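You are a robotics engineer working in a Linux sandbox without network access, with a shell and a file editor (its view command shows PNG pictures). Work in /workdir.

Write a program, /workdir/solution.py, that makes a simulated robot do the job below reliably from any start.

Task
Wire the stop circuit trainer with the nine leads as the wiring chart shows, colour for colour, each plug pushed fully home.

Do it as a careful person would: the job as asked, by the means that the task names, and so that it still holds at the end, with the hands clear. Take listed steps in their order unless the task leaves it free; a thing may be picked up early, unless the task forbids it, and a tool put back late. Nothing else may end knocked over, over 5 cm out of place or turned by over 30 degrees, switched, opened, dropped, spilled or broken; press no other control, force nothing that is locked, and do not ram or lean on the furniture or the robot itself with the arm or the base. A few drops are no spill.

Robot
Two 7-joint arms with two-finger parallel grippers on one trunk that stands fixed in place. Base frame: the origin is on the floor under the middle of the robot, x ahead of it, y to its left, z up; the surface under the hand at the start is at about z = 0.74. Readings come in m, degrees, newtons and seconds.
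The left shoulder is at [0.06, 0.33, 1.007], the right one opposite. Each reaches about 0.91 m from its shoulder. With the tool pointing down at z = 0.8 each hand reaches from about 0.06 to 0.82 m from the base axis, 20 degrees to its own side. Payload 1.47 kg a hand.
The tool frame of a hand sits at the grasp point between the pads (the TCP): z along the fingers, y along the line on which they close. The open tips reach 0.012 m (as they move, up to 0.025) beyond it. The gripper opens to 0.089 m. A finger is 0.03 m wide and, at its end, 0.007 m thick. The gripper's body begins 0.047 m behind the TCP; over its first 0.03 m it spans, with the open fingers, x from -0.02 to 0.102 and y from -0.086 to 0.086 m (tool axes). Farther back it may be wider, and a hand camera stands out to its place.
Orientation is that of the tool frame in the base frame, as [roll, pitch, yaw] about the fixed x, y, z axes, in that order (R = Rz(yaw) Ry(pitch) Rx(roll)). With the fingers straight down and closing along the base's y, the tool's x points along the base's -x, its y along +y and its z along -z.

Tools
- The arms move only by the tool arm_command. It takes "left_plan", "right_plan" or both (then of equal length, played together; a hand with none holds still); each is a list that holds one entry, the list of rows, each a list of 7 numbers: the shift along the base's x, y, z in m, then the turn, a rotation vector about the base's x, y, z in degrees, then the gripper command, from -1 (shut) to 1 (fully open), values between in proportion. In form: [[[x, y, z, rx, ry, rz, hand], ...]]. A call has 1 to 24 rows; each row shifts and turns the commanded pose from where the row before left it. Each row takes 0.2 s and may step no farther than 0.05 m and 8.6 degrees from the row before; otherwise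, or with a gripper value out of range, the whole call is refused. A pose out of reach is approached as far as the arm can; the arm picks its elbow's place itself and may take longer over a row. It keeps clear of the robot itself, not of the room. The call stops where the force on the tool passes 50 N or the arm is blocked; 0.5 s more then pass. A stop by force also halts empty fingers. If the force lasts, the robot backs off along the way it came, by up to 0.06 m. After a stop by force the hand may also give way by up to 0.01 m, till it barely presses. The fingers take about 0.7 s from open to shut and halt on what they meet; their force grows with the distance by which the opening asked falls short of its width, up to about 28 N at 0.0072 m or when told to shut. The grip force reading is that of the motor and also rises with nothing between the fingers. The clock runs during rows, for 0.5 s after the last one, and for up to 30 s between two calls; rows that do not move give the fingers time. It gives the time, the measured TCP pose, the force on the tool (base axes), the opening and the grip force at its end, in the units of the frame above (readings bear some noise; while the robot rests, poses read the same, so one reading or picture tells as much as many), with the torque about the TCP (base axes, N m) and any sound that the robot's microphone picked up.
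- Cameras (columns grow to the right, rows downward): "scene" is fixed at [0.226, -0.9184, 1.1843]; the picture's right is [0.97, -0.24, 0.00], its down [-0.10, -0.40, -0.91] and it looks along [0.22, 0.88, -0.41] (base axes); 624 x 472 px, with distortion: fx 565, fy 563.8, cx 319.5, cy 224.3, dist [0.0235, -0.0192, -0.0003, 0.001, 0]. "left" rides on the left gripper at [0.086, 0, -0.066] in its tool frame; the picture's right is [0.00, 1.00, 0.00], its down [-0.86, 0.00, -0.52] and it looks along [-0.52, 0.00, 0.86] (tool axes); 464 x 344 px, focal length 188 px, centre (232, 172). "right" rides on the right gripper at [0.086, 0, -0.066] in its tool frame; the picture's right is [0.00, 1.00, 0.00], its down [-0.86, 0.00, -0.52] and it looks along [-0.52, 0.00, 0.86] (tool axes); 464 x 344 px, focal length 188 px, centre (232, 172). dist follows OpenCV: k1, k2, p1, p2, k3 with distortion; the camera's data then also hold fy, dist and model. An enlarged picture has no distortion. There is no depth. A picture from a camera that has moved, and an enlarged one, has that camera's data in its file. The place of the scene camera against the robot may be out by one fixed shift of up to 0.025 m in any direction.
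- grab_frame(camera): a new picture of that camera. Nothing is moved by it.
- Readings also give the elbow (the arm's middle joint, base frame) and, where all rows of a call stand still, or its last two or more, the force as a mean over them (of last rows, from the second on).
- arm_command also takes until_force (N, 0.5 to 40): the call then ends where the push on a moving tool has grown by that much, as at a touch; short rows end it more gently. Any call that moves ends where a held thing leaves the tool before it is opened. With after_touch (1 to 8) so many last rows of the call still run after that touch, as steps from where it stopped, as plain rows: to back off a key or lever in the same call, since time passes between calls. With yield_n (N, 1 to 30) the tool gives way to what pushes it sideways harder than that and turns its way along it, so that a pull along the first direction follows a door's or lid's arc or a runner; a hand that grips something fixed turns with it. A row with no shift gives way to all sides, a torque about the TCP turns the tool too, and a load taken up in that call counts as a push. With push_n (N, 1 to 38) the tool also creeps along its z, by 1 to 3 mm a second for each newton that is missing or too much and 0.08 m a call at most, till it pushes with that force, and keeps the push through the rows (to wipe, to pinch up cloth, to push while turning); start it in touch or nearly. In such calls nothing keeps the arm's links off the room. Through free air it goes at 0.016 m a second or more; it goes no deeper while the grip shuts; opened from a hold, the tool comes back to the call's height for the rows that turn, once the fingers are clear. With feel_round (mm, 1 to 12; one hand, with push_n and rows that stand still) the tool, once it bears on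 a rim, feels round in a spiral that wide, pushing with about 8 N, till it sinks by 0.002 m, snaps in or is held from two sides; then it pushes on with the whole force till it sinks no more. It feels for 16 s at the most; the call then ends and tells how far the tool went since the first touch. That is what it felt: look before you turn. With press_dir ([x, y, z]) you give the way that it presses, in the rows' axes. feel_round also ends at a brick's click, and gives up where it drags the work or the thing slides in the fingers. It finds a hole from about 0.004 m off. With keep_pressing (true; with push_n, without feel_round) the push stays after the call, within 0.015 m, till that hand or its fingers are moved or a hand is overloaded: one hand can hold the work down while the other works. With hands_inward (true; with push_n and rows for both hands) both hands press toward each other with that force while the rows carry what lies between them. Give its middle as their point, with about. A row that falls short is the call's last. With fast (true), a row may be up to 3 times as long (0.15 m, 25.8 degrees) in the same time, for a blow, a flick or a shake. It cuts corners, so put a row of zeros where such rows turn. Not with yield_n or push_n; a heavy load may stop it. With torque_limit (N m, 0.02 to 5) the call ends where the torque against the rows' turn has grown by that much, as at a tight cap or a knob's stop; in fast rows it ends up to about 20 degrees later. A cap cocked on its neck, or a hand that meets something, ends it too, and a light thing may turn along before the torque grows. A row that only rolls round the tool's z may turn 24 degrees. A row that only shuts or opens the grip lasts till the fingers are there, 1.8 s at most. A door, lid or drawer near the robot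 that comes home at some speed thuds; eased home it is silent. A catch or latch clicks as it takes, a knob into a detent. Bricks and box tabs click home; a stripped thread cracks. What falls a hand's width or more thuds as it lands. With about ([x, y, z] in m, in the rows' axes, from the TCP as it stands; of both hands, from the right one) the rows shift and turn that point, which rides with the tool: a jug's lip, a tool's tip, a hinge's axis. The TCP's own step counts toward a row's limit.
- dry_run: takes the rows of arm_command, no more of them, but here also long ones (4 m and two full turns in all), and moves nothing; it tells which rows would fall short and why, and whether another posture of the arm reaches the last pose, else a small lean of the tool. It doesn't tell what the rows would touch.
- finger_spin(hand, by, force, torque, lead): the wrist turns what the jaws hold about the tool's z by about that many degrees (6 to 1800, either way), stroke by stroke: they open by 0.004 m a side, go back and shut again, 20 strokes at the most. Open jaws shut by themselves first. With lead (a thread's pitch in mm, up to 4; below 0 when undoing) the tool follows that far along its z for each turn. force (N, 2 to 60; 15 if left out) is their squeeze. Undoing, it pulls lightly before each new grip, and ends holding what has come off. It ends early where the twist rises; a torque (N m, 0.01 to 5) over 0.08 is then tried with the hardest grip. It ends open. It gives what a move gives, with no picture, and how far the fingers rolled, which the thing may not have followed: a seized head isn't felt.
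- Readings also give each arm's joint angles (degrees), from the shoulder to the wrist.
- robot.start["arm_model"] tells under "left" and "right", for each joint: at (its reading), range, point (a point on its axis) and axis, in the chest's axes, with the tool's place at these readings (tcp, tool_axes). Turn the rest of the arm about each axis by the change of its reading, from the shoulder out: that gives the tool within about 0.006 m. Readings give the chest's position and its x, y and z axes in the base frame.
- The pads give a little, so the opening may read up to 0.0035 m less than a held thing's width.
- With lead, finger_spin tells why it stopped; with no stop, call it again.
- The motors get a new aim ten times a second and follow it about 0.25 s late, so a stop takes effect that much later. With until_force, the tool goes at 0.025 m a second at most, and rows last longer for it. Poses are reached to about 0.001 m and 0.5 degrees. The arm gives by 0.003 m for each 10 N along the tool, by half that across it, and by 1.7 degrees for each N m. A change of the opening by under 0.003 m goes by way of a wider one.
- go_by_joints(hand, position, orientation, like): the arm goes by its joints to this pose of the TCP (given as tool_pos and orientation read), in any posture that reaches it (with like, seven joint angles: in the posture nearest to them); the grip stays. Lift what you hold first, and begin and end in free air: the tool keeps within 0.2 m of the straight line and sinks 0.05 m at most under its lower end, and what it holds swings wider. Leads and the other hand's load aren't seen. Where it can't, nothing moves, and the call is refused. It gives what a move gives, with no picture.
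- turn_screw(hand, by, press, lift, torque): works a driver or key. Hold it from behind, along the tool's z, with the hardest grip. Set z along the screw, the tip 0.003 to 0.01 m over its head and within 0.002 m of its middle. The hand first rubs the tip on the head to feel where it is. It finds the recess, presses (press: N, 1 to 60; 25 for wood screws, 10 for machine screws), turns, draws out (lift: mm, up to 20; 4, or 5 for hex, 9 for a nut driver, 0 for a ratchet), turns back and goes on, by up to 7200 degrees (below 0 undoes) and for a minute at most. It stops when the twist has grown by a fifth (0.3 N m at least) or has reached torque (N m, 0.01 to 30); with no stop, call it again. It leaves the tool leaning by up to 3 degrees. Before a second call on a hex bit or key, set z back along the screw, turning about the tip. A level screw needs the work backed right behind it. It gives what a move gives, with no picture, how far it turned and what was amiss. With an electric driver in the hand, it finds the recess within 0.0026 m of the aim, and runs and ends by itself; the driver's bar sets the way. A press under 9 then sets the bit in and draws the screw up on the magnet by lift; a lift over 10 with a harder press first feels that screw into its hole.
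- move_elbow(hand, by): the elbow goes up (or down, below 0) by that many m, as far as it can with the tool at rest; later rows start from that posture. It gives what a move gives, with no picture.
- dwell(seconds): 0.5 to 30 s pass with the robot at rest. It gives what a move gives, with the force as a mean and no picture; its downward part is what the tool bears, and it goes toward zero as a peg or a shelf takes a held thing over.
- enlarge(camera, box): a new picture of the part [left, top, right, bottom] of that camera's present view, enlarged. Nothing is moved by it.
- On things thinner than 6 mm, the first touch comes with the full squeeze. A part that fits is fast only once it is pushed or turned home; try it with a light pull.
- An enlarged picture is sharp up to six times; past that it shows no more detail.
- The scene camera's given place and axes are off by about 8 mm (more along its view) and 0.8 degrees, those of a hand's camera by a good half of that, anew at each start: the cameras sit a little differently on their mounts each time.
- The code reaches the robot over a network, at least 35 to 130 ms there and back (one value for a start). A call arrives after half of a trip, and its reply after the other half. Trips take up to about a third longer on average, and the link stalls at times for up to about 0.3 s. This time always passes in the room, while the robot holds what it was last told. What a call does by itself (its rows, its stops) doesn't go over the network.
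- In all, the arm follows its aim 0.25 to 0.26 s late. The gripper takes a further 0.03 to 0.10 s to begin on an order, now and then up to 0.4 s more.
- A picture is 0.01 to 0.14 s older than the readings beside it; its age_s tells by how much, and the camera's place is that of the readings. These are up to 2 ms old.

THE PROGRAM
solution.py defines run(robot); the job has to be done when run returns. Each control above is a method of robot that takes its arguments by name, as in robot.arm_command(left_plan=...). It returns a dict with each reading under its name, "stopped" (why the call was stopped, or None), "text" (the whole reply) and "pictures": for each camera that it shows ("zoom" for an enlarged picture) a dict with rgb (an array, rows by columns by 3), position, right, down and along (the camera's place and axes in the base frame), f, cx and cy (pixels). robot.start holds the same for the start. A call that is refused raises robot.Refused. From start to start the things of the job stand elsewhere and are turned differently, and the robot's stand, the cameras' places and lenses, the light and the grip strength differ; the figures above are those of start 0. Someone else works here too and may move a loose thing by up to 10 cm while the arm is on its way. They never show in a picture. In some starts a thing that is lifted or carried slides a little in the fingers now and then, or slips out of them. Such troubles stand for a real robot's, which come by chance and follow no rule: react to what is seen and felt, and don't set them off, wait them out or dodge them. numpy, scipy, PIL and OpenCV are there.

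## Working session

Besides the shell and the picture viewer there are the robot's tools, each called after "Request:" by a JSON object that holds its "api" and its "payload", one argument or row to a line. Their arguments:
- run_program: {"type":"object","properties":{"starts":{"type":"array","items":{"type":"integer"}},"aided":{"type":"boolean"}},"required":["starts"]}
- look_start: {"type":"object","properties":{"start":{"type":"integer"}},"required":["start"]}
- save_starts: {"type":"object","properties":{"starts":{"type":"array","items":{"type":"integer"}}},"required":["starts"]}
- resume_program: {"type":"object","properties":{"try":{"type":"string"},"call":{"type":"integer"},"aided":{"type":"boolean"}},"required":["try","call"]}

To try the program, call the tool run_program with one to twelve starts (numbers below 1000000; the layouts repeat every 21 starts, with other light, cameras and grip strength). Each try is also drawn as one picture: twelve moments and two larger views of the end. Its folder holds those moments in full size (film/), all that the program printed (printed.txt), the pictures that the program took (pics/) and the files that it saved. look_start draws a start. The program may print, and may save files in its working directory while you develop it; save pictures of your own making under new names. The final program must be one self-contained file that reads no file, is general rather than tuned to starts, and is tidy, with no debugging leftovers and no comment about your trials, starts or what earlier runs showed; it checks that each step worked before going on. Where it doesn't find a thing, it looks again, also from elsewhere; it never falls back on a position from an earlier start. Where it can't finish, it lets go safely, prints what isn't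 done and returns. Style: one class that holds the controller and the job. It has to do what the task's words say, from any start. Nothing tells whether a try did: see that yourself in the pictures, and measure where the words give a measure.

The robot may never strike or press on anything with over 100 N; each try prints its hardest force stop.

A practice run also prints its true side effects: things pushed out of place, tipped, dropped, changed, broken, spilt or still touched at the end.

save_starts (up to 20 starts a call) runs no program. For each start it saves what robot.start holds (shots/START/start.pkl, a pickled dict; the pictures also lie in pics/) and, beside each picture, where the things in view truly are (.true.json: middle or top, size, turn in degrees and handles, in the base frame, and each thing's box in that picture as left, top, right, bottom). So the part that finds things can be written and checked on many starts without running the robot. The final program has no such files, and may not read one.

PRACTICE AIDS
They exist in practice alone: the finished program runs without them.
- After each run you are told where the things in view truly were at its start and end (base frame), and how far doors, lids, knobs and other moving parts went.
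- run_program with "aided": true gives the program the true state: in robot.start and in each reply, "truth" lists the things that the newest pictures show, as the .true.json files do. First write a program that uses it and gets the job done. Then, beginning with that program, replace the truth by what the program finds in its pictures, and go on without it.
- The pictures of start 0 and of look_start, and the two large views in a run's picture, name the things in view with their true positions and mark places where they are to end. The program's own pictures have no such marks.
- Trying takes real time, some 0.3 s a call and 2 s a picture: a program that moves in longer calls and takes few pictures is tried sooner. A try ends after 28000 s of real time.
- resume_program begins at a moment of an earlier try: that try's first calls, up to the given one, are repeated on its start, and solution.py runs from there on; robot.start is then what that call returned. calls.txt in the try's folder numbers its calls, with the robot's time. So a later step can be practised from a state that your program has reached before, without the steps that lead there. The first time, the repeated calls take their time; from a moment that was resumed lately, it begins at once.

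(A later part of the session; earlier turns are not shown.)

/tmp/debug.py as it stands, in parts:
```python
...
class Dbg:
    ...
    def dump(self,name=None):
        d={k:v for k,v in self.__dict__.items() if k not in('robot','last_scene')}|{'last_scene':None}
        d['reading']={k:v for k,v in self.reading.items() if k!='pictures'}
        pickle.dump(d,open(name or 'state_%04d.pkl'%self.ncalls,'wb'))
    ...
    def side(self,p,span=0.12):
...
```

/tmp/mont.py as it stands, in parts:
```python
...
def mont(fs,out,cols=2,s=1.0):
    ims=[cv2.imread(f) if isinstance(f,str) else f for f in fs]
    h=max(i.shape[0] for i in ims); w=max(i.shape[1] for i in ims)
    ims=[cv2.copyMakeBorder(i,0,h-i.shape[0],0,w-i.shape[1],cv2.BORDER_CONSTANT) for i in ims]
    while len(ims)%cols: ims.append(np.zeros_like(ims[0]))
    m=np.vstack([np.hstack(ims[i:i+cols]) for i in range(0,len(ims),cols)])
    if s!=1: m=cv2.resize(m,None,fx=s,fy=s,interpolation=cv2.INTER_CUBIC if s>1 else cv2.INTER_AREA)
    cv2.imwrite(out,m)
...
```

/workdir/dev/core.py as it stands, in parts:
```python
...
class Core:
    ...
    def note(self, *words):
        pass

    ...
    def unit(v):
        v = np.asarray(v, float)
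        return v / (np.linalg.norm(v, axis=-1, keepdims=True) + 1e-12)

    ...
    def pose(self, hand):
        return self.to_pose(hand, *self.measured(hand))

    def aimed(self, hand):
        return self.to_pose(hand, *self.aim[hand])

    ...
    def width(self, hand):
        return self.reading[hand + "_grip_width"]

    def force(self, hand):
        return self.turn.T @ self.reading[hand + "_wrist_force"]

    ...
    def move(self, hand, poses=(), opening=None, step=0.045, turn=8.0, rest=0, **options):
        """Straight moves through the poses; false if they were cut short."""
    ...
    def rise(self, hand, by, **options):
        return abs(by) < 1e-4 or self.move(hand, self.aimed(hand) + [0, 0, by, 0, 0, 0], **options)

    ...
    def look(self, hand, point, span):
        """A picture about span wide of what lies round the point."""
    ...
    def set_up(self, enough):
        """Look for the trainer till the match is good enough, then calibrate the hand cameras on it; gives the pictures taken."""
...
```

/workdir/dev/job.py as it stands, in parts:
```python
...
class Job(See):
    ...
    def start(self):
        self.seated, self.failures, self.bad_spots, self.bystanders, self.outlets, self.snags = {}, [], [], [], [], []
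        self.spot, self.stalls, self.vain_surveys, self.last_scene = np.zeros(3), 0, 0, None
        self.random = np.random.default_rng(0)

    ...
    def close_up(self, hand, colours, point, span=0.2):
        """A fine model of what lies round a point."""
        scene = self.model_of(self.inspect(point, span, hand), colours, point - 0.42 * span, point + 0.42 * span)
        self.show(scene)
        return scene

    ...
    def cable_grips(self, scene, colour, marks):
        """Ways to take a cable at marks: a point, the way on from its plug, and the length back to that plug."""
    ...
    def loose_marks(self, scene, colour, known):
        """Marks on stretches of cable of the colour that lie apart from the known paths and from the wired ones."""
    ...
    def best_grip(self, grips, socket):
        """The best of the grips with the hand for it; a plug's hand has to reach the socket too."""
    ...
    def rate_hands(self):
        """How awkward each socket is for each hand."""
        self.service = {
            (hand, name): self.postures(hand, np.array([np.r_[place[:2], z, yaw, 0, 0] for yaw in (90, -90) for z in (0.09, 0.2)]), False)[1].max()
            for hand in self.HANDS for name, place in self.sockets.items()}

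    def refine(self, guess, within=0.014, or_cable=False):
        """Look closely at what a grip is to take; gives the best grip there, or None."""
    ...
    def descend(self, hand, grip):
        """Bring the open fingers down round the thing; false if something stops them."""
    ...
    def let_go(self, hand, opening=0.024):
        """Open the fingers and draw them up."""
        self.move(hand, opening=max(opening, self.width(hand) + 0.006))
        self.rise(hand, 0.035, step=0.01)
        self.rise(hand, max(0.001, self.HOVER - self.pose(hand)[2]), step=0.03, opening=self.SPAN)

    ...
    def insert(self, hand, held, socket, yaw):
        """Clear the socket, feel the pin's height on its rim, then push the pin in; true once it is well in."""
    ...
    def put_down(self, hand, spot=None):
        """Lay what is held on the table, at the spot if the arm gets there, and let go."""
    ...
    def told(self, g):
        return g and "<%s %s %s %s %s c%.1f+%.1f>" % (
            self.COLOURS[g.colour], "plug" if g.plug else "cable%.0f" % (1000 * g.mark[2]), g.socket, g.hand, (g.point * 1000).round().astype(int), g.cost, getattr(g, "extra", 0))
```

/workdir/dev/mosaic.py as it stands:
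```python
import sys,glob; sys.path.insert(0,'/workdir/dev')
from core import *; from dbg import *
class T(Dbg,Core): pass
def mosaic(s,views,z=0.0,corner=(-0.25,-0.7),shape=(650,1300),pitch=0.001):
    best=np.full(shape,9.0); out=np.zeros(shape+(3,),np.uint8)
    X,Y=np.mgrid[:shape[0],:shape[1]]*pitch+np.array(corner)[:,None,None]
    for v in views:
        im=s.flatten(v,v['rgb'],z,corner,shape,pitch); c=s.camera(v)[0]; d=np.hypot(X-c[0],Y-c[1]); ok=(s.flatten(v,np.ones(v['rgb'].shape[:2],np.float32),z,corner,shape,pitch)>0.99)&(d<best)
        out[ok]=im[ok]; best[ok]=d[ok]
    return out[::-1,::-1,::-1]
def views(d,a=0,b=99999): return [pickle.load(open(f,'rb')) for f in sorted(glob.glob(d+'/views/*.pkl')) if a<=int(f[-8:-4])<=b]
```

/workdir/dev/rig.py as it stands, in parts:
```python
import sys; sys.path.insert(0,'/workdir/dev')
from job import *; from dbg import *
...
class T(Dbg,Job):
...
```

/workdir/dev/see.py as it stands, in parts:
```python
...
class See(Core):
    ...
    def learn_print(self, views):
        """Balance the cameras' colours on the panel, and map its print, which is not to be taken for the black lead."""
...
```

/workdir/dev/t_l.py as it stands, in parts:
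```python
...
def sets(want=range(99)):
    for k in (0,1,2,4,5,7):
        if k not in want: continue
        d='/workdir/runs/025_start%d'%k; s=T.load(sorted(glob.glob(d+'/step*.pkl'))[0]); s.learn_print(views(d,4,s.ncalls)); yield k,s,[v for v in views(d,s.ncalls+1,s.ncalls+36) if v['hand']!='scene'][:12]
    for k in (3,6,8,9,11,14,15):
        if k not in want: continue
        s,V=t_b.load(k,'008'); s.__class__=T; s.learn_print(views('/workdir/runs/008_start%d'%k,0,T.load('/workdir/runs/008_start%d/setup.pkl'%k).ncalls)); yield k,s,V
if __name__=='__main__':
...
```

View /workdir/pics/a.png

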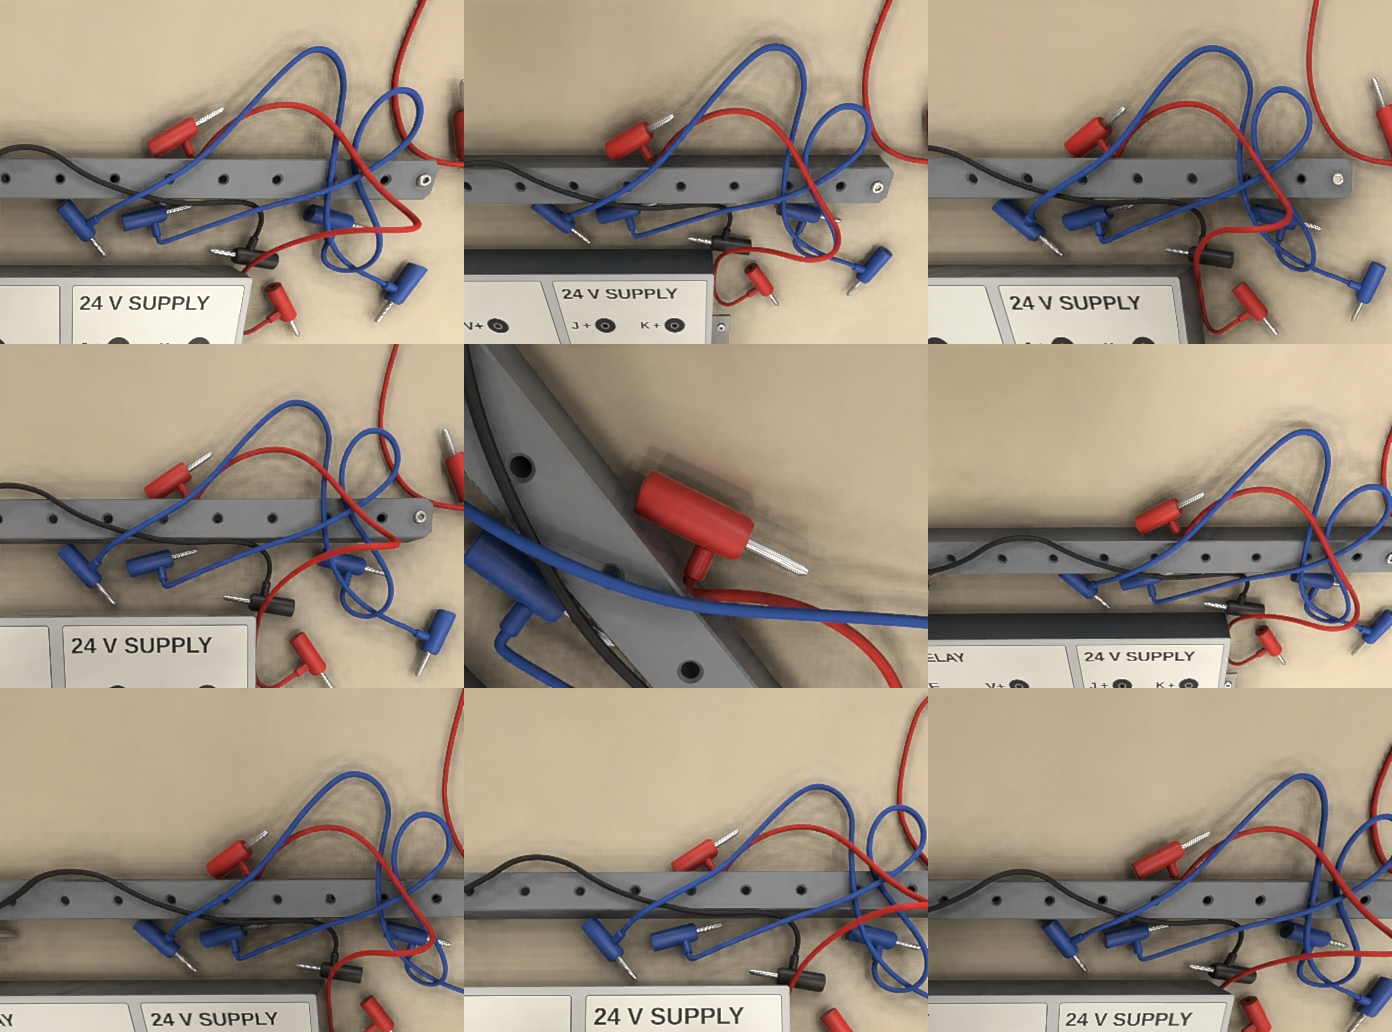

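```bash
cd /workdir; cat > solution.py <<'E'
import sys; sys.path.insert(0,'/workdir/dev')
from rig import *
def run(robot):
    n=int(os.getcwd().split('start')[-1])
    s=T(robot); s.start(); s.learn_print(s.set_up(0.33)); s.rate_hands(); s.dump('setup.pkl')
    P=np.array([0.134,-0.2,0.011])
    for trial in range(4):
        if n in (461,482):
            g=s.refine(Record(hand='right',colour=3,plug=None,marks=[],point=P,socket='K'))
        else:
            sc=s.close_up('right',[3],np.array([0.13,-0.25,0.03]),0.25)
            marks=[m for m in s.loose_marks(sc,3,[]) if 0.04<np.linalg.norm(m[0]-P)<0.10 and m[0][2]<0.055 and m[0][0]>0.1]
            g=s.best_grip(s.cable_grips(sc,3,marks),'K')
        s.note('GRIP',s.told(g))
        if not g: continue
        h=g.hand
        s.descend(h,g); s.move(h,opening=0.0); s.note('closed',s.width(h))
        if s.width(h)>0.0012: break
        s.failures.append(g.point); s.let_go(h)
    else:
        return
    way={419:[0,0,1],440:[0.85,0.2,0.3],461:[0,0,1],482:[1,0,0.2]}[n]
    s.rise(h,0.003)
    for f in (5,12,19,26):
        a=s.aimed(h)
        ok=s.move(h,a+np.r_[0.08*s.unit(way),0,0,0],step=0.005,until_force=f)
        s.note('PULL',f,ok,s.pose(h),s.force(h),s.width(h)); s.side(P,0.2); s.look(h,P,0.12)
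        if ok: break
        s.move(h,a)
    s.put_down(h); s.close_up('right',[3],P,0.3)
E
```

```text
(no output)
```

Request:
{"api": "run_program", "payload": {
  "starts": [419,440,461,482]
}}

```text
start 419: the program ran to its end; ended at 194 s after 134 calls; force stops 0; side effects: none; picture: runs/040_start419/film.png
truly, at the start (base frame, m): yellow lead middle [0.559, 0.192, 0.751]; yellow plug middle [0.511, 0.105, 0.747], turned -170.0 degrees; yellow plug middle [0.607, 0.33, 0.746], turned -76.0 degrees; yellow lead middle [0.539, 0.292, 0.757]; yellow plug middle [0.464, 0.321, 0.746], turned 145.0 degrees; yellow plug middle [0.52, 0.377, 0.747], turned -139.0 degrees; green lead middle [0.511, 0.073, 0.763]; green plug middle [0.515, -0.025, 0.764], turned 61.0 degrees; green plug middle [0.503, 0.19, 0.746], turned -113.0 degrees; green lead middle [0.499, 0.152, 0.751]; green plug middle [0.536, 0.215, 0.768], turned 96.0 degrees; green plug middle [0.442, 0.243, 0.747], turned -19.0 degrees; black lead middle [0.526, -0.107, 0.761]; black plug middle [0.5, 0.055, 0.746], turned 41.0 degrees; black plug middle [0.492, -0.255, 0.747], turned -9.0 degrees; blue lead middle [0.547, -0.264, 0.758]
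truly, at the end (base frame, m): yellow lead middle [0.559, 0.192, 0.751]; yellow plug middle [0.511, 0.105, 0.747], turned -170.0 degrees; yellow plug middle [0.607, 0.33, 0.746], turned -76.0 degrees; yellow lead middle [0.539, 0.292, 0.757]; yellow plug middle [0.464, 0.321, 0.746], turned 145.0 degrees; yellow plug middle [0.52, 0.377, 0.747], turned -139.0 degrees; green lead middle [0.511, 0.073, 0.763]; green plug middle [0.515, -0.025, 0.764], turned 61.0 degrees; green plug middle [0.503, 0.19, 0.746], turned -112.0 degrees; green lead middle [0.499, 0.152, 0.751]; green plug middle [0.536, 0.215, 0.768], turned 96.0 degrees; green plug middle [0.442, 0.243, 0.747], turned -19.0 degrees; black lead middle [0.526, -0.107, 0.761]; black plug middle [0.5, 0.055, 0.746], turned 41.0 degrees; black plug middle [0.492, -0.255, 0.747], turned -9.0 degrees; blue lead middle [0.549, -0.269, 0.759]

start 440: the program ran to its end; ended at 197 s after 129 calls; force stops 0; side effects: none; picture: runs/040_start440/film.png
truly, at the start (base frame, m): yellow lead middle [0.559, 0.192, 0.751]; yellow plug middle [0.511, 0.105, 0.747], turned -170.0 degrees; yellow plug middle [0.607, 0.33, 0.746], turned -76.0 degrees; yellow lead middle [0.539, 0.292, 0.757]; yellow plug middle [0.464, 0.321, 0.746], turned 145.0 degrees; yellow plug middle [0.52, 0.377, 0.747], turned -139.0 degrees; green lead middle [0.511, 0.073, 0.763]; green plug middle [0.515, -0.025, 0.764], turned 61.0 degrees; green plug middle [0.503, 0.19, 0.746], turned -113.0 degrees; green lead middle [0.499, 0.152, 0.751]; green plug middle [0.536, 0.215, 0.768], turned 96.0 degrees; green plug middle [0.442, 0.243, 0.747], turned -19.0 degrees; black lead middle [0.526, -0.107, 0.761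]; black plug middle [0.5, 0.055, 0.746], turned 41.0 degrees; black plug middle [0.492, -0.255, 0.747], turned -9.0 degrees; blue lead middle [0.547, -0.264, 0.758]
truly, at the end (base frame, m): yellow lead middle [0.559, 0.192, 0.751]; yellow plug middle [0.511, 0.105, 0.747], turned -170.0 degrees; yellow plug middle [0.607, 0.33, 0.746], turned -75.0 degrees; yellow lead middle [0.539, 0.292, 0.757]; yellow plug middle [0.464, 0.321, 0.746], turned 145.0 degrees; yellow plug middle [0.52, 0.377, 0.747], turned -139.0 degrees; green lead middle [0.511, 0.073, 0.763]; green plug middle [0.515, -0.025, 0.764], turned 61.0 degrees; green plug middle [0.503, 0.19, 0.746], turned -112.0 degrees; green lead middle [0.499, 0.152, 0.751]; green plug middle [0.536, 0.215, 0.768], turned 96.0 degrees; green plug middle [0.442, 0.243, 0.747], turned -19.0 degrees; black lead middle [0.526, -0.107, 0.761]; black plug middle [0.5, 0.055, 0.746], turned 41.0 degrees; black plug middle [0.492, -0.255, 0.747], turned -9.0 degrees; blue lead middle [0.571, -0.23, 0.757]

start 461: the program ran to its end; ended at 183 s after 125 calls; force stops 0; side effects: none; picture: runs/040_start461/film.png
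truly, at the start (base frame, m): yellow lead middle [0.559, 0.192, 0.751]; yellow plug middle [0.511, 0.105, 0.747], turned -170.0 degrees; yellow plug middle [0.607, 0.33, 0.746], turned -76.0 degrees; yellow lead middle [0.539, 0.292, 0.757]; yellow plug middle [0.464, 0.321, 0.746], turned 145.0 degrees; yellow plug middle [0.52, 0.377, 0.747], turned -139.0 degrees; green lead middle [0.511, 0.073, 0.763]; green plug middle [0.515, -0.025, 0.764], turned 61.0 degrees; green plug middle [0.503, 0.19, 0.746], turned -113.0 degrees; green lead middle [0.499, 0.152, 0.751]; green plug middle [0.536, 0.215, 0.768], turned 96.0 degrees; green plug middle [0.442, 0.243, 0.747], turned -19.0 degrees; black lead middle [0.526, -0.107, 0.761]; black plug middle [0.5, 0.055, 0.746], turned 41.0 degrees; black plug middle [0.492, -0.255, 0.747], turned -9.0 degrees; blue lead middle [0.547, -0.264, 0.758]
truly, at the end (base frame, m): yellow lead middle [0.559, 0.192, 0.751]; yellow plug middle [0.511, 0.105, 0.747], turned -170.0 degrees; yellow plug middle [0.607, 0.33, 0.746], turned -76.0 degrees; yellow lead middle [0.539, 0.292, 0.757]; yellow plug middle [0.464, 0.321, 0.746], turned 145.0 degrees; yellow plug middle [0.52, 0.377, 0.747], turned -139.0 degrees; green lead middle [0.511, 0.073, 0.763]; green plug middle [0.515, -0.025, 0.764], turned 61.0 degrees; green plug middle [0.503, 0.19, 0.746], turned -113.0 degrees; green lead middle [0.499, 0.152, 0.751]; green plug middle [0.536, 0.215, 0.768], turned 96.0 degrees; green plug middle [0.442, 0.243, 0.747], turned -19.0 degrees; black lead middle [0.526, -0.107, 0.761]; black plug middle [0.5, 0.055, 0.746], turned 41.0 degrees; black plug middle [0.492, -0.255, 0.747], turned -9.0 degrees; blue lead middle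 [0.547, -0.264, 0.758]

start 482: the program ran to its end; ended at 177 s after 127 calls; force stops 0; side effects: none; picture: runs/040_start482/film.png
truly, at the start (base frame, m): yellow lead middle [0.559, 0.192, 0.751]; yellow plug middle [0.511, 0.105, 0.747], turned -170.0 degrees; yellow plug middle [0.607, 0.33, 0.746], turned -76.0 degrees; yellow lead middle [0.539, 0.292, 0.757]; yellow plug middle [0.464, 0.321, 0.746], turned 145.0 degrees; yellow plug middle [0.52, 0.377, 0.747], turned -139.0 degrees; green lead middle [0.511, 0.073, 0.763]; green plug middle [0.515, -0.025, 0.764], turned 61.0 degrees; green plug middle [0.503, 0.19, 0.746], turned -113.0 degrees; green lead middle [0.499, 0.152, 0.751]; green plug middle [0.536, 0.215, 0.768], turned 96.0 degrees; green plug middle [0.442, 0.243, 0.747], turned -19.0 degrees; black lead middle [0.526, -0.107, 0.761]; black plug middle [0.5, 0.055, 0.746], turned 41.0 degrees; black plug middle [0.492, -0.255, 0.747], turned -9.0 degrees; blue lead middle [0.547, -0.264, 0.758]
truly, at the end (base frame, m): yellow lead middle [0.559, 0.192, 0.751]; yellow plug middle [0.511, 0.105, 0.747], turned -170.0 degrees; yellow plug middle [0.607, 0.33, 0.746], turned -76.0 degrees; yellow lead middle [0.539, 0.292, 0.757]; yellow plug middle [0.464, 0.321, 0.746], turned 145.0 degrees; yellow plug middle [0.52, 0.377, 0.747], turned -139.0 degrees; green lead middle [0.511, 0.073, 0.763]; green plug middle [0.515, -0.025, 0.764], turned 61.0 degrees; green plug middle [0.503, 0.19, 0.746], turned -113.0 degrees; green lead middle [0.499, 0.152, 0.751]; green plug middle [0.536, 0.215, 0.768], turned 96.0 degrees; green plug middle [0.442, 0.243, 0.747], turned -19.0 degrees; black lead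 middle [0.526, -0.107, 0.761]; black plug middle [0.5, 0.055, 0.746], turned 41.0 degrees; black plug middle [0.492, -0.255, 0.747], turned -9.0 degrees; blue lead middle [0.547, -0.264, 0.758]
```

```bash
cd /workdir; for n in 419 440 461 482; do echo == $n; grep -E "GRIP|closed|PULL|scene|descended" runs/040_start$n/log.txt | cut -c1-200; done; cat dev/t_p.py
```

```text
== 419
[  93  139.8     8] scene [86] (30,-286,15 q49 m3) (134,-201,11 q90 m130)
[  93  139.8     8] GRIP <red cable190 K right [ 152 -271   16] c13.6+0.0>
[ 100  153.5     8] descended [-0.0004 -0.0004  0.     -0.1271 -0.      0.    ] [-0.2998  0.4001  0.    ] False
[ 101  154.5     8] closed 0.0022
[ 103  157.1     8] PULL 5 False [ 0.1487 -0.267   0.0584 83.0759  0.1     0.4   ] [-0.9994  1.4004  0.1   ] 0.0022
[ 107  160.7     9] PULL 12 False [ 0.1444 -0.2614  0.0704 83.2759 -0.      1.    ] [-0.5993  1.6003 -1.4   ] 0.0022
[ 111  164.9     9] PULL 19 False [ 0.1378 -0.2581  0.0807 83.3759 -0.2     1.2   ] [ 0.8002  0.4997 -0.7   ] 0.0022
[ 115  169.8     9] PULL 26 True [ 0.1377 -0.2577  0.1197 82.8759  0.2    -0.1   ] [-0.4002 -0.3998 -0.8   ] 0.0022
[ 134  193.6    10] scene [126] (29,-298,6 q90 m57) (132,-225,15 q86 m142) (55,-259,10 q49 m104)
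== 440
[  92  145.3     9] scene [84] (134,-200,12 q82 m150) (30,-286,16 q56 m1)
[  92  145.3     9] GRIP <red cable190 K right [ 152 -273   17] c11.2+0.0>
[  99  158.8     9] descended [-0.0001 -0.     -0.0003  0.0222  0.1     0.    ] [-0.1001 -0.4    -0.1   ] False
[ 100  159.9     9] closed 0.002
[ 102  162.0     9] PULL 5 False [ 0.1569 -0.2683  0.0396 79.5803  0.2     0.2   ] [-1.7993  2.1006 -0.5   ] 0.0023
[ 106  165.0     9] PULL 12 False [ 0.1635 -0.2608  0.0396 80.1803 -0.3     1.3   ] [-2.4995  1.4009  0.2   ] 0.0027
[ 110  169.8     9] PULL 19 True [ 0.2247 -0.2477  0.0608 79.0803  0.2    -0.3   ] [ 0.1998 -0.6001  0.2   ] 0.0019
[ 129  196.4    11] scene [121] (70,-298,6 q88 m52) (181,-187,6 q92 m69) (80,-294,25 q43 m13)
== 461
[  94  148.2     9] scene [86] (134,-200,11 q87 m148)
[  94  148.2     9] GRIP None
[ 105  160.6    11] scene [96] (134,-200,11 q88 m143)
[ 105  160.6    11] GRIP None
[ 115  172.4    12] scene [107] (134,-200,11 q88 m144)
[ 115  172.4    12] GRIP None
[ 125  182.8    13] scene [117] (134,-200,11 q88 m147)
[ 125  182.8    13] GRIP None
== 482
[  96  144.3     9] scene [88] (134,-200,11 q84 m161)
[  96  144.3     9] GRIP None
[ 107  155.9    10] scene [98] (134,-200,11 q84 m151)
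[ 107  155.9    10] GRIP None
[ 117  166.3    11] scene [109] (134,-201,12 q89 m163)
[ 117  166.3    11] GRIP None
[ 127  176.5    12] scene [119] (134,-200,12 q80 m150)
[ 127  176.5    12] GRIP None
# t_p.py RUN a b cols scale : scene-camera peeks
from vis import *
a=sys.argv; ims=[]
for v in views('/workdir/runs/'+a[1],int(a[2]),int(a[3])):
    if v['hand']=='scene':
        im=v['rgb'][...,::-1].copy(); cv2.putText(im,str(v['call']),(4,22),0,0.8,(255,0,255),2); ims.append(im)
mont(ims,'/workdir/pics/a.png',int(a[4]),float(a[5]))
```

```bash
cd /workdir/dev; python - <<'E'
from vis import *
ims=[]
for n in (419,440):
    d='/workdir/runs/040_start%d'%n
    V=views(d,103,140)
    for v in V:
        if v['call']<120 or v is V[-1]:
            im=v['rgb'][...,::-1].copy(); cv2.putText(im,'%d %d'%(n,v['call']),(4,22),0,0.8,(255,0,255),2); ims.append(im)
mont(ims,'/workdir/pics/a.png',4,0.8)
E
```

```text
(no output)
```

View /workdir/pics/a.png

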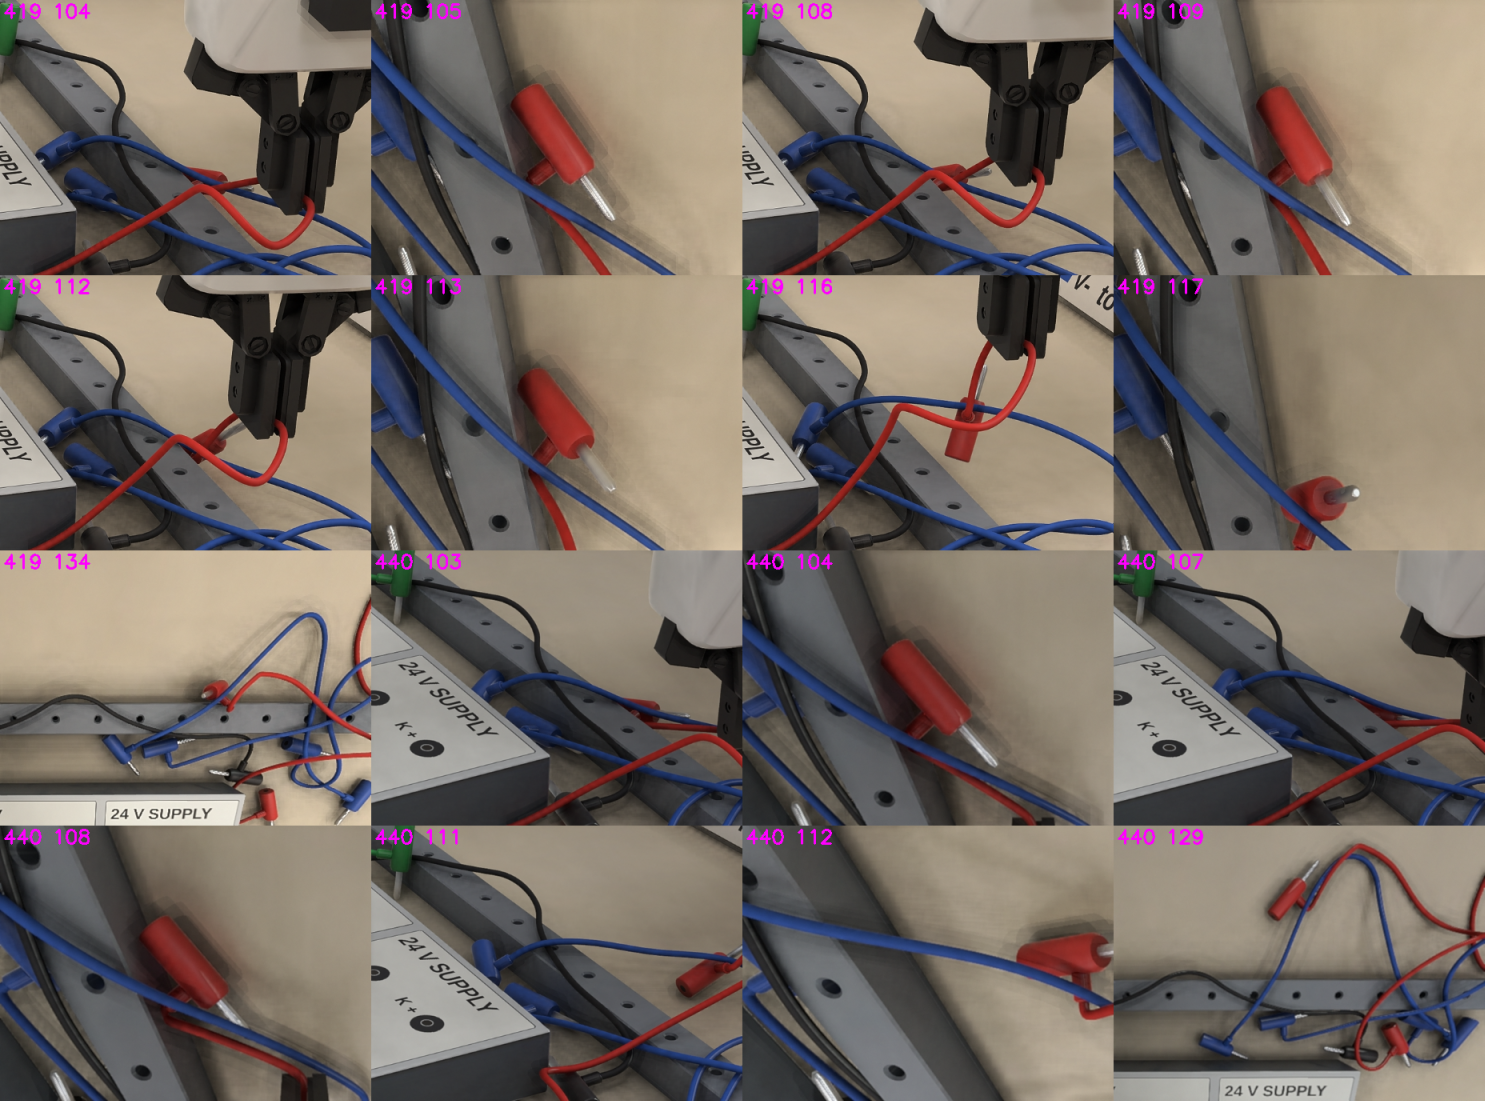

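```bash
cd /workdir; cat dev/stats.sh; dev/stats.sh 038 | cut -c1-200; for r in runs/038_*; do echo $r $(tail -1 $r/log.txt | cut -c1-30) $(stat -c %y $r/log.txt | cut -c12-19) $(stat -c %y $r/solution.py | cut -c12-19); done; head -c 600 runs/038_start403/calls.txt; tail -3 runs/038_start403/calls.txt | cut -c1-300
```

```text
#!/bin/bash
for r in /workdir/runs/$1_start*; do l=$r/log.txt
echo "$(basename $r) maxstall $(grep -oE 'stalls [0-9]+' $l | awk '{if($2>m)m=$2} END{print m+0}') steps $(grep -c ===== $l) layout $(grep -c 'RESULT cable' $l) shift $(grep -c SHIFT $l) reseat $(grep -c RESEAT $l) unpinch $(grep -c UNPINCH $l) looks $(grep -c LOOKS $l) putdown $(grep -c 'put down' $l) left $(grep -c 'left the tool' $l) nottaken $(grep -c 'not taken' $l) pivF $(grep -c 'pivoted False' $l) noswing $(grep -c 'no swing' $l) unreach $(grep -c unreachable $l) wall $(grep -c 'WALL \[' $l) refused $(grep -c refused $l) pop $(grep -c 'heard:.*pop' $l) thud $(grep -c thud $l) sweep $(grep -c '] sweep' $l)"; done
038_start403 maxstall 2 steps 29 layout 5 shift 0 reseat 0 unpinch 1 looks 0 putdown 0 left 0 nottaken 0 pivF 0 noswing 0 unreach 0 wall 0 refused 0 pop 0 thud 2 sweep 0
038_start404 maxstall 2 steps 25 layout 4 shift 0 reseat 1 unpinch 0 looks 0 putdown 0 left 0 nottaken 0 pivF 0 noswing 0 unreach 0 wall 0 refused 0 pop 1 thud 0 sweep 0
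038_start405 maxstall 4 steps 43 layout 7 shift 2 reseat 3 unpinch 7 looks 1 putdown 1 left 1 nottaken 0 pivF 0 noswing 0 unreach 0 wall 0 refused 1 pop 2 thud 0 sweep 0
038_start409 maxstall 19 steps 72 layout 30 shift 2 reseat 3 unpinch 3 looks 0 putdown 7 left 0 nottaken 1 pivF 0 noswing 0 unreach 0 wall 0 refused 0 pop 4 thud 0 sweep 2
038_start410 maxstall 3 steps 42 layout 12 shift 5 reseat 1 unpinch 2 looks 1 putdown 0 left 0 nottaken 2 pivF 0 noswing 0 unreach 0 wall 0 refused 3 pop 1 thud 0 sweep 2
038_start412 maxstall 5 steps 33 layout 7 shift 0 reseat 2 unpinch 3 looks 0 putdown 1 left 0 nottaken 0 pivF 0 noswing 0 unreach 0 wall 0 refused 0 pop 2 thud 1 sweep 4
038_start413 maxstall 3 steps 34 layout 4 shift 2 reseat 2 unpinch 4 looks 0 putdown 1 left 0 nottaken 1 pivF 0 noswing 0 unreach 0 wall 0 refused 0 pop 2 thud 0 sweep 8
038_start414 maxstall 4 steps 34 layout 8 shift 1 reseat 1 unpinch 3 looks 0 putdown 0 left 0 nottaken 1 pivF 0 noswing 0 unreach 0 wall 0 refused 0 pop 1 thud 0 sweep 4
038_start416 maxstall 5 steps 39 layout 9 shift 1 reseat 2 unpinch 6 looks 0 putdown 0 left 0 nottaken 0 pivF 0 noswing 0 unreach 0 wall 0 refused 0 pop 2 thud 0 sweep 0
038_start419 maxstall 5 steps 64 layout 26 shift 0 reseat 9 unpinch 5 looks 0 putdown 23 left 0 nottaken 8 pivF 0 noswing 0 unreach 0 wall 0 refused 0 pop 8 thud 2 sweep 4
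runs/038_start403 [2262 3733.5 314] ===== 18 [ 05:31:19 03:55:39
runs/038_start404 [2079 3377.2 333] ===== 18 [ 05:27:24 03:54:57
runs/038_start405 [3037 4744.0 431] ===== 18 [ 06:02:49 03:54:51
runs/038_start409 [4027 5956.8 636] RESULT cab 06:20:23 03:55:13
runs/038_start410 [2978 4909.8 444] ===== 18 [ 06:05:49 03:56:32
runs/038_start412 [2336 3712.8 326] ===== 18 [ 05:37:56 03:56:40
runs/038_start413 [2629 4290.6 361] ===== 18 [ 05:49:01 03:55:51
runs/038_start414 [2582 4217.6 380] ===== 18 [ 05:52:00 03:54:51
runs/038_start416 [2794 4495.1 418] ===== 18 [ 05:55:52 03:55:52
runs/038_start419 [4351 6947.4 669] WALL TIME 06:51:06 03:56:02
1 4.4 s go_by_joints
2 5.4 s arm_command
3 8.1 s arm_command
4 10.3 s go_by_joints
5 11.3 s arm_command
6 11.4 s enlarge
7 13.4 s go_by_joints
8 14.4 s arm_command
9 14.6 s enlarge
10 18.6 s go_by_joints
11 19.7 s arm_command
12 19.8 s enlarge
13 22.3 s arm_command
14 22.4 s enlarge
15 25.1 s arm_command
16 25.2 s enlarge
17 27.1 s arm_command
18 27.2 s enlarge
19 28.8 s go_by_joints
20 29.8 s arm_command
21 29.9 s enlarge
22 32.8 s go_by_joints
23 33.8 s arm_command
24 35.2 s arm_command
25 38.1 s arm_command
26 40.5 s arm_command
27 41.5 s arm_command
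28 43.0 s arm_command
29 43.9 s arm_comm2263 3734.4 s arm_command
2264 3736.3 s arm_command
2265 3739.7 s arm_command
```

```bash
cd /workdir; sed -n 1,330p dev/core.py
```

```text
import contextlib
import cv2
import numpy as np
from scipy import linalg, ndimage, optimize
from scipy.spatial.transform import Rotation

cv2.setNumThreads(1)


class Core:
    HANDS = ("left", "right")
    SOCKETS = {
        "A": (0, 90), "C": (-40, 90), "B": (-80, 90), "D": (-120, 90),
        "E": (0, 0), "F": (-40, 0), "G": (-80, 0), "H": (-120, 0),
        "V+": (0, -85), "V-": (-40, -85), "IN": (-80, -85), "OUT": (-120, -85),
        "J": (0, -170), "M": (-40, -170), "P": (-120, -170),
        "K": (0, -225), "N": (-40, -225), "R": (-120, -225)}
    TABLE_FRAME = (0.0, 0.0, 0.74, 0.0)
    FACE = 0.0347
    RING = 0.00825
    WALL = 0.55
    EYE = np.array([0.0864, 0.0, -0.0662])
    EYE_AXES = np.array([[0, 1, 0], [-0.8558, 0, -0.5173], [-0.5173, 0, 0.8558]])
    SPAN, TIPS = 0.089, 0.0255

    def __init__(self, robot):
        self.robot = robot
        self.reading = robot.start
        self.model = robot.start["arm_model"]
        self.chest = np.array(robot.start["chest position"]), np.array(robot.start["chest axes"]).T
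        self.sockets = {n: np.array([x / 1000, y / 1000, self.FACE]) for n, (x, y) in self.SOCKETS.items()}
        self.mount = {h: np.zeros(9) for h in self.HANDS}
        self.bias = {h: np.zeros(3) for h in self.HANDS}
        self.eye = {h: self.EYE for h in self.HANDS}
        self.opening = {h: self.SPAN for h in self.HANDS}
        self.aim = {h: self.measured(h) for h in self.HANDS}
        self.wall, self.working, self.pops, self.touches = np.inf, None, 0, {}
        self.set_frame(self.TABLE_FRAME)

    def note(self, *words):
        pass

    # ------------------------------------------------------------ frames and poses

    @staticmethod
    def unit(v):
        v = np.asarray(v, float)
        return v / (np.linalg.norm(v, axis=-1, keepdims=True) + 1e-12)

    @staticmethod
    def heading(yaw):
        return np.stack([np.cos(np.radians(yaw)), np.sin(np.radians(yaw)), np.zeros_like(yaw, float)], -1)

    @staticmethod
    def bearing(v):
        v = np.asarray(v)
        return np.degrees(np.arctan2(v[..., 1], v[..., 0]))

    @staticmethod
    def wrap(angle):
        return (angle + 180) % 360 - 180

    @staticmethod
    def corners(x, y, z):
        return np.array(np.meshgrid(x, y, z)).reshape(3, -1).T

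    @staticmethod
    def axes(pose):
        """Tool axes of a pose (x, y, z, yaw of the camera's side, its lift, roll)."""
        angles = np.asarray(pose, float)[..., 3:] * [1, -1, 1] + [0, 0, 180]
        return Rotation.from_euler("ZYX", angles, degrees=True).as_matrix()

    def set_frame(self, frame):
        """Work in the bench's frame: on the table under socket E, x toward the chart."""
        self.frame = np.array(frame, float)
        self.origin, self.turn = self.frame[:3], Rotation.from_euler("z", frame[3]).as_matrix()
        place, turn = self.turn.T @ (self.chest[0] - self.origin), self.turn.T @ self.chest[1]
        self.arms = {}
        for hand, m in self.model.items():
            axis = self.unit(m["axis"]) @ turn.T
            skew = np.array([np.cross(np.eye(3), a) for a in axis])
            self.arms[hand] = dict(
                at=np.radians(m["at"]), range=np.radians(m["range"]), point=np.array(m["point"]) @ turn.T + place,
                axis=axis, skew=skew, skew2=skew @ skew, tcp=turn @ m["tcp"] + place,
                tool=turn @ np.array(m["tool_axes"]).T)

    def measured(self, hand):
        turn = Rotation.from_euler("xyz", self.reading[hand + "_orientation"], degrees=True)
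        return np.array(self.reading[hand + "_tool_pos"], float), turn.as_matrix()

    def to_pose(self, hand, place, turn):
        yaw, tilt, roll = Rotation.from_matrix(self.turn.T @ turn).as_euler("ZYX", degrees=True)
        return np.r_[self.turn.T @ (place + self.bias[hand] - self.origin), yaw, -tilt, self.wrap(roll - 180)]

    def pose(self, hand):
        return self.to_pose(hand, *self.measured(hand))

    def aimed(self, hand):
        return self.to_pose(hand, *self.aim[hand])

    def joints(self, hand):
        return np.radians(self.reading[hand + "_joint angles"])

    def width(self, hand):
        return self.reading[hand + "_grip_width"]

    def force(self, hand):
        return self.turn.T @ self.reading[hand + "_wrist_force"]

    def other(self, hand):
        return self.HANDS[1 - self.HANDS.index(hand)]

    # ------------------------------------------------------------ kinematics

    def forward(self, hand, q):
        arm, n = self.arms[hand], len(q)
        turn, shift = np.broadcast_to(np.eye(3), (n, 3, 3)), np.zeros((n, 3))
        points, axes = np.empty((n, 7, 3)), np.empty((n, 7, 3))
        d = (q - arm["at"])[..., None, None]
        steps = np.eye(3) + np.sin(d) * arm["skew"] + (1 - np.cos(d)) * arm["skew2"]
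        for j in range(7):
            points[:, j], axes[:, j] = turn @ arm["point"][j] + shift, turn @ arm["axis"][j]
            turn = turn @ steps[:, j]
            shift = points[:, j] - turn @ arm["point"][j]
        return turn @ arm["tcp"] + shift, turn @ arm["tool"], points, axes

    def inverse(self, hand, place, turn, q, rounds, weight=np.ones(7)):
        """Least-motion steps toward the poses, as the arm's own controller takes them."""
        low, high = self.arms[hand]["range"].T
        for k in range(rounds + 1):
            p, r, points, axes = self.forward(hand, q)
            miss = np.hstack([place - p, np.cross(r, turn, axis=1).sum(2) / 2])
            if k == rounds:
                return q, np.linalg.norm(miss, axis=1) + (3 - (r * turn).sum((1, 2)) > 0.5)
            jac = np.concatenate([np.cross(axes, p[:, None] - points), axes], 2) * weight[:, None]
            step = weight * (jac @ np.linalg.solve(jac.swapaxes(1, 2) @ jac + 1e-4 * np.eye(6), miss[..., None]))[..., 0]
            q = np.clip(q + step / np.maximum(1, np.abs(step).max(1, keepdims=True) / 0.4), low, high)

    def balls(self, hand, q):
        """The arm and the gripper's body as balls: centres (n, m, 3) and radii."""
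        tcp, tool, p, a = self.forward(hand, q)
        side = a[:, 3] * 0.06 * np.sign(np.cross(p[:, 3] - p[:, 1], p[:, 5] - p[:, 3]) * a[:, 3]).sum(1, keepdims=True).clip(-1, 1)
        mix = lambda i, j, t: p[:, i] * (1 - t) + p[:, j] * t
        housing = p[:, 5] + 0.11 * a[:, 5] + 0.04 * self.unit([0, 1, 0] - a[:, 5] * a[:, 5, 1:2])
        parts = [(mix(1, 3, 0.5), 0.065), (p[:, 3], 0.06), (p[:, 3] + side, 0.06), (p[:, 3] - side, 0.05),
                 (mix(3, 5, 0.33), 0.085), (mix(3, 5, 0.66), 0.07), (p[:, 5], 0.085), (housing, 0.025), (p[:, 6], 0.055)]
        parts += [(tcp + tool @ c, r) for c, r in (
            ((0, 0, -0.12), 0.05), ((0, 0.03, -0.07), 0.03), ((0, -0.03, -0.07), 0.03), ((0.088, 0, -0.075), 0.026))]
        return np.stack([c for c, _ in parts], 1), np.array([r for _, r in parts])

    def room_gap(self, points):
        """Distance of points from the table, the wall and the chart."""
        return np.minimum(np.minimum(points[..., 2], self.wall - points[..., 1]), self.chart_gap(points))

    def chart_gap(self, points):
        if not np.isfinite(self.wall):
            return np.full(points.shape[:-1], np.inf)
        return (0.30 - points[..., 0]) * 0.9 + points[..., 2] * 0.42

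    def strain(self, hand, q, beside=True):
        """How awkward postures are; 1 and more is not to be used."""
        low, high = self.arms[hand]["range"].T
        centres, radii = self.balls(hand, q)
        gap = (self.room_gap(centres) - radii).min(1)
        for owner, first, size in ((hand, 8, 0.092), (self.other(hand), 0, 0.115 + 0.1 * centres[..., 2].clip(0, 0.3))):
            offset = centres - self.arms[owner]["point"][0]
            column = np.hypot(np.linalg.norm(offset[..., :2], axis=2), offset[..., 2].clip(0)) - radii - size
            gap = np.minimum(gap, column[:, first:].min(1))
        if beside:
            theirs, sizes = self.balls(self.other(hand), self.joints(self.other(hand))[None])
            apart = np.linalg.norm(centres[:, :, None] - theirs[0], axis=3) - radii[:, None] - sizes
            gap = np.minimum(gap, apart.min((1, 2)) - 0.02)
        slack = np.degrees(np.minimum(q - low, high - q))
        worst = np.stack([(0.035 - gap) / 0.03, (45 - slack[:, [0, 1, 2, 4, 6]].min(1)) / 30,
                          (20 - slack[:, 3]) / 25, (22 - np.degrees(q[:, 5])) / 14, (55 - np.degrees(q[:, 3])) / 20])
        return worst.max(0).clip(0)

    def walk(self, hand, q, paths):
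        """The postures that paths (n, k, 6) lead through from postures q, and by how much they fall short."""
        for a, b in zip(paths.swapaxes(0, 1)[:-1], paths.swapaxes(0, 1)[1:]):
            n = int(np.ceil(max(np.abs(b - a)[:, :3].max() / 0.06, np.abs(b - a)[:, 3:].max() / 15, 1)))
            for k in range(1, n + 1):
                pose = a + (b - a) * k / n
                q, miss = self.inverse(hand, pose[:, :3], self.axes(pose), q, 3)
                yield q, miss

    def follow(self, hand, q, paths, beside=True):
        """Play paths from postures q; gives the last postures and the worst strain."""
        worst = np.zeros(len(paths))
        for q, miss in self.walk(hand, q, paths):
            worst = np.maximum(worst, self.strain(hand, q, beside) + 9 * (miss > 0.004))
        return q, worst

    def meets_wall(self, hand, path):
        """Whether the arm would come against the wall on a path."""
        now = self.joints(hand)[None]
        centres, radii = self.balls(hand, np.vstack([now, *(q for q, _ in self.walk(hand, now, path[None]))]))
        gaps = (self.wall - centres[..., 1] - radii).min(1)
        return gaps.min() < min(0, gaps[0] - 0.005)

    def plan(self, hand, paths, beside=True):
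        """For each path (n, k, 6) the posture to begin it in that is least awkward all along, and its strain."""
        arm, swings = self.arms[hand], np.radians([0, -25, 25, -55, 55])
        many, swing = np.repeat(paths, len(swings), 0), np.tile(swings, len(paths))
        first = many[:, 0]
        q = np.zeros((len(many), 7)) + np.radians([0, 5, 0, 120, 0, 55, 0])
        q[:, 0] = (np.radians(self.bearing(first[:, :3] - arm["point"][0])) + self.frame[3]) * arm["axis"][0, 2]
        _, tool, _, axes = self.forward(hand, q)
        q[:, 6] = np.radians(self.wrap(first[:, 3] - self.bearing(tool[:, :, 0])) * np.sign(axes[:, 6, 2])).clip(-2.8, 2.8)
        q[:, 0], q[:, 2] = q[:, 0] - swing, swing
        q, miss = self.inverse(hand, first[:, :3], self.axes(first), q, 14, np.array([1.0, 1, 0, 1, 1, 1, 1]))
        strain = np.maximum(self.strain(hand, q, beside) + 9 * (miss > 0.002), self.follow(hand, q, many, beside)[1])
        best = (strain + 0.15 * np.abs(swing)).reshape(len(paths), -1).argmin(1) + len(swings) * np.arange(len(paths))
        return q[best], strain[best]

    def postures(self, hand, poses, beside=True):
        return self.plan(hand, np.array(poses, float).reshape(-1, 1, 6), beside)

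    def unwound(self, hand, poses):
        """The present aim and the poses, each with its yaw taken the short way from the one before."""
        path = np.vstack([self.aimed(hand), np.reshape(poses, (-1, 6))])
        path[:, 3] = np.unwrap(path[:, 3], period=360)
        return path

    def foresee(self, hand, poses):
        """The posture in which straight moves through the poses would end, and whether they are safe."""
        now = self.joints(hand)[None]
        (q,), (strain,) = self.follow(hand, now, self.unwound(hand, poses)[None])
        return q, strain < max(1, self.strain(hand, now)[0] + 0.1)

    # ------------------------------------------------------------ motion

    def command(self, hand, rows, **options):
        """Play rows, and keep track of the pose that the arm now aims for; false if they were cut short."""
        self.reading = self.robot.arm_command(**{hand + "_plan": [rows]}, **options)
        self.pops += "pop" in self.reading["text"]
        (place, turn), (now, turned) = self.aim[hand], self.measured(hand)
        places = np.cumsum([place] + [row[:3] for row in rows], 0)
        if self.reading["stopped"] or "out of reach" in self.reading["text"]:
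            line = np.linspace(places[:-1], places[1:], 30).reshape(-1, 3)
            nearest = line[np.linalg.norm(line - now, axis=1).argmin()]
            self.aim[hand] = nearest if "row's line" in self.reading["text"] else now, turned
            return False
        for row in rows:
            turn = Rotation.from_rotvec(row[3:6], degrees=True).as_matrix() @ turn
        trust = 0.15 * (not any(rows[-1][:6]) and np.linalg.norm(self.force(hand)) < 2.5)
        turn = Rotation.from_rotvec(trust * Rotation.from_matrix(turned @ turn.T).as_rotvec()).as_matrix() @ turn
        self.aim[hand] = places[-1] + trust * (now - places[-1]), turn
        return True

    def move(self, hand, poses=(), opening=None, step=0.045, turn=8.0, rest=0, **options):
        """Straight moves through the poses; false if they were cut short."""
        if opening is not None:
            self.opening[hand] = opening
        grip = float(np.clip(2 * self.opening[hand] / self.SPAN - 1, -1, 1))
        path, rows = self.unwound(hand, poses), []
        if np.ptp(path[:, :3], axis=0).max() > 0.04 and self.meets_wall(hand, path):
            self.note("WALL", path[[0, -1]])
            self.lift_elbow(hand)
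            if self.meets_wall(hand, path):
                self.note("WALL still")
                return False
        for last, pose in zip(path, path[1:]):
            n = int(np.ceil(max(np.linalg.norm((pose - last)[:3]) / step, np.linalg.norm((pose - last)[3:]) / turn, 1)))
            turns = Rotation.from_matrix(self.turn @ self.axes(np.linspace(last, pose, n + 1)))
            for spin in (turns[1:] * turns[:-1].inv()).as_rotvec(degrees=True):
                scale = min(1.0, 8.55 / (np.linalg.norm(spin) + 1e-9))
                rows.append([*(self.turn @ (pose - last)[:3] / n).tolist(), *(spin * scale).tolist(), grip])
        rows += [[0.0] * 6 + [grip]] * (rest or not rows)
        return all(self.command(hand, rows[k:k + 24], **options) for k in range(0, len(rows), 24))

    def lift_elbow(self, hand):
        with contextlib.suppress(self.robot.Refused):
            self.reading = self.robot.move_elbow(hand=hand, by=0.15)

    def rise(self, hand, by, **options):
        return abs(by) < 1e-4 or self.move(hand, self.aimed(hand) + [0, 0, by, 0, 0, 0], **options)

    def feel_top(self, hand, top):
        """How far above the pose top the shut fingers meet something; -1 if they meet nothing."""
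        free = self.move(hand, top - [0, 0, 0.005, 0, 0, 0], step=0.002, until_force=2)
        return -1 if free else self.pose(hand)[2] - top[2]

    def travel(self, hand, poses, **options):
        """A move that is checked against the arm's limits and the room first."""
        return self.foresee(hand, poses)[1] and self.move(hand, poses, **options)

    def jump(self, hand, q):
        """Go by the joints to a posture."""
        (place,), (turn,), _, _ = self.forward(hand, q[None])
        place, turn = self.turn @ place + self.origin - self.bias[hand], self.turn @ turn
        try:
            self.reading = self.robot.go_by_joints(
                hand=hand, position=place.tolist(), like=np.degrees(q).tolist(),
                orientation=Rotation.from_matrix(turn).as_euler("xyz", degrees=True).tolist())
        except self.robot.Refused:
            self.note("jump refused", np.degrees([self.joints(hand), q]).round())
            return False
        self.pops += "pop" in self.reading["text"]
        stopped = self.reading["stopped"]
        self.aim[hand] = self.measured(hand) if stopped else (place, turn)
        return not stopped

    def glide(self, hand, q, sag):
        """Go by the joints to a posture in legs that keep the tool within sag of a straight line."""
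        between = np.linspace(self.joints(hand), q, 13)
        places, turns, _, _ = self.forward(hand, between)
        line = np.linspace(places[0], places[-1], 13)
        between = self.inverse(hand, line, turns, between, 8)[0]
        for legs in (1, 2, 3, 4, 6):
            stops = between[::12 // legs]
            way = np.linspace(stops[:-1], stops[1:], 12 // legs, endpoint=False).swapaxes(0, 1).reshape(-1, 7)
            off, strain = self.forward(hand, way)[0] - line[:-1], self.strain(hand, way)
            if np.abs(off).max() < sag and off[:, 2].min() > -0.02 and strain.max() < max(1.2, strain[0] + 0.1):
                if all(self.jump(hand, stop) for stop in stops[1:]):
                    return True
                if self.reading["stopped"] or np.abs(self.joints(hand) - stops[0]).max() > 0.1:
                    break
        return False

    def roundabout(self, hand, q):
        """Go to an easy posture on the way to another."""
        (place,), (turn,), _, _ = self.forward(hand, (self.joints(hand) + q)[None] / 2)
        shoulder = self.arms[hand]["point"][0]
        ways = self.heading(self.bearing(place - shoulder) + np.array([0, -20, 20, -40, 40]))
        vias, strain = self.postures(hand, [np.r_[(shoulder + 0.42 * way)[:2], 0.32, self.bearing(turn[:, 0]), 0, 0] for way in ways])
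        self.note("roundabout", strain)
        return strain.min() < 1 and self.glide(hand, vias[np.argmin(strain.clip(0.5))], 0.15)

    def reach(self, hand, pose, q=None, sag=0.12, step=0.045):
```

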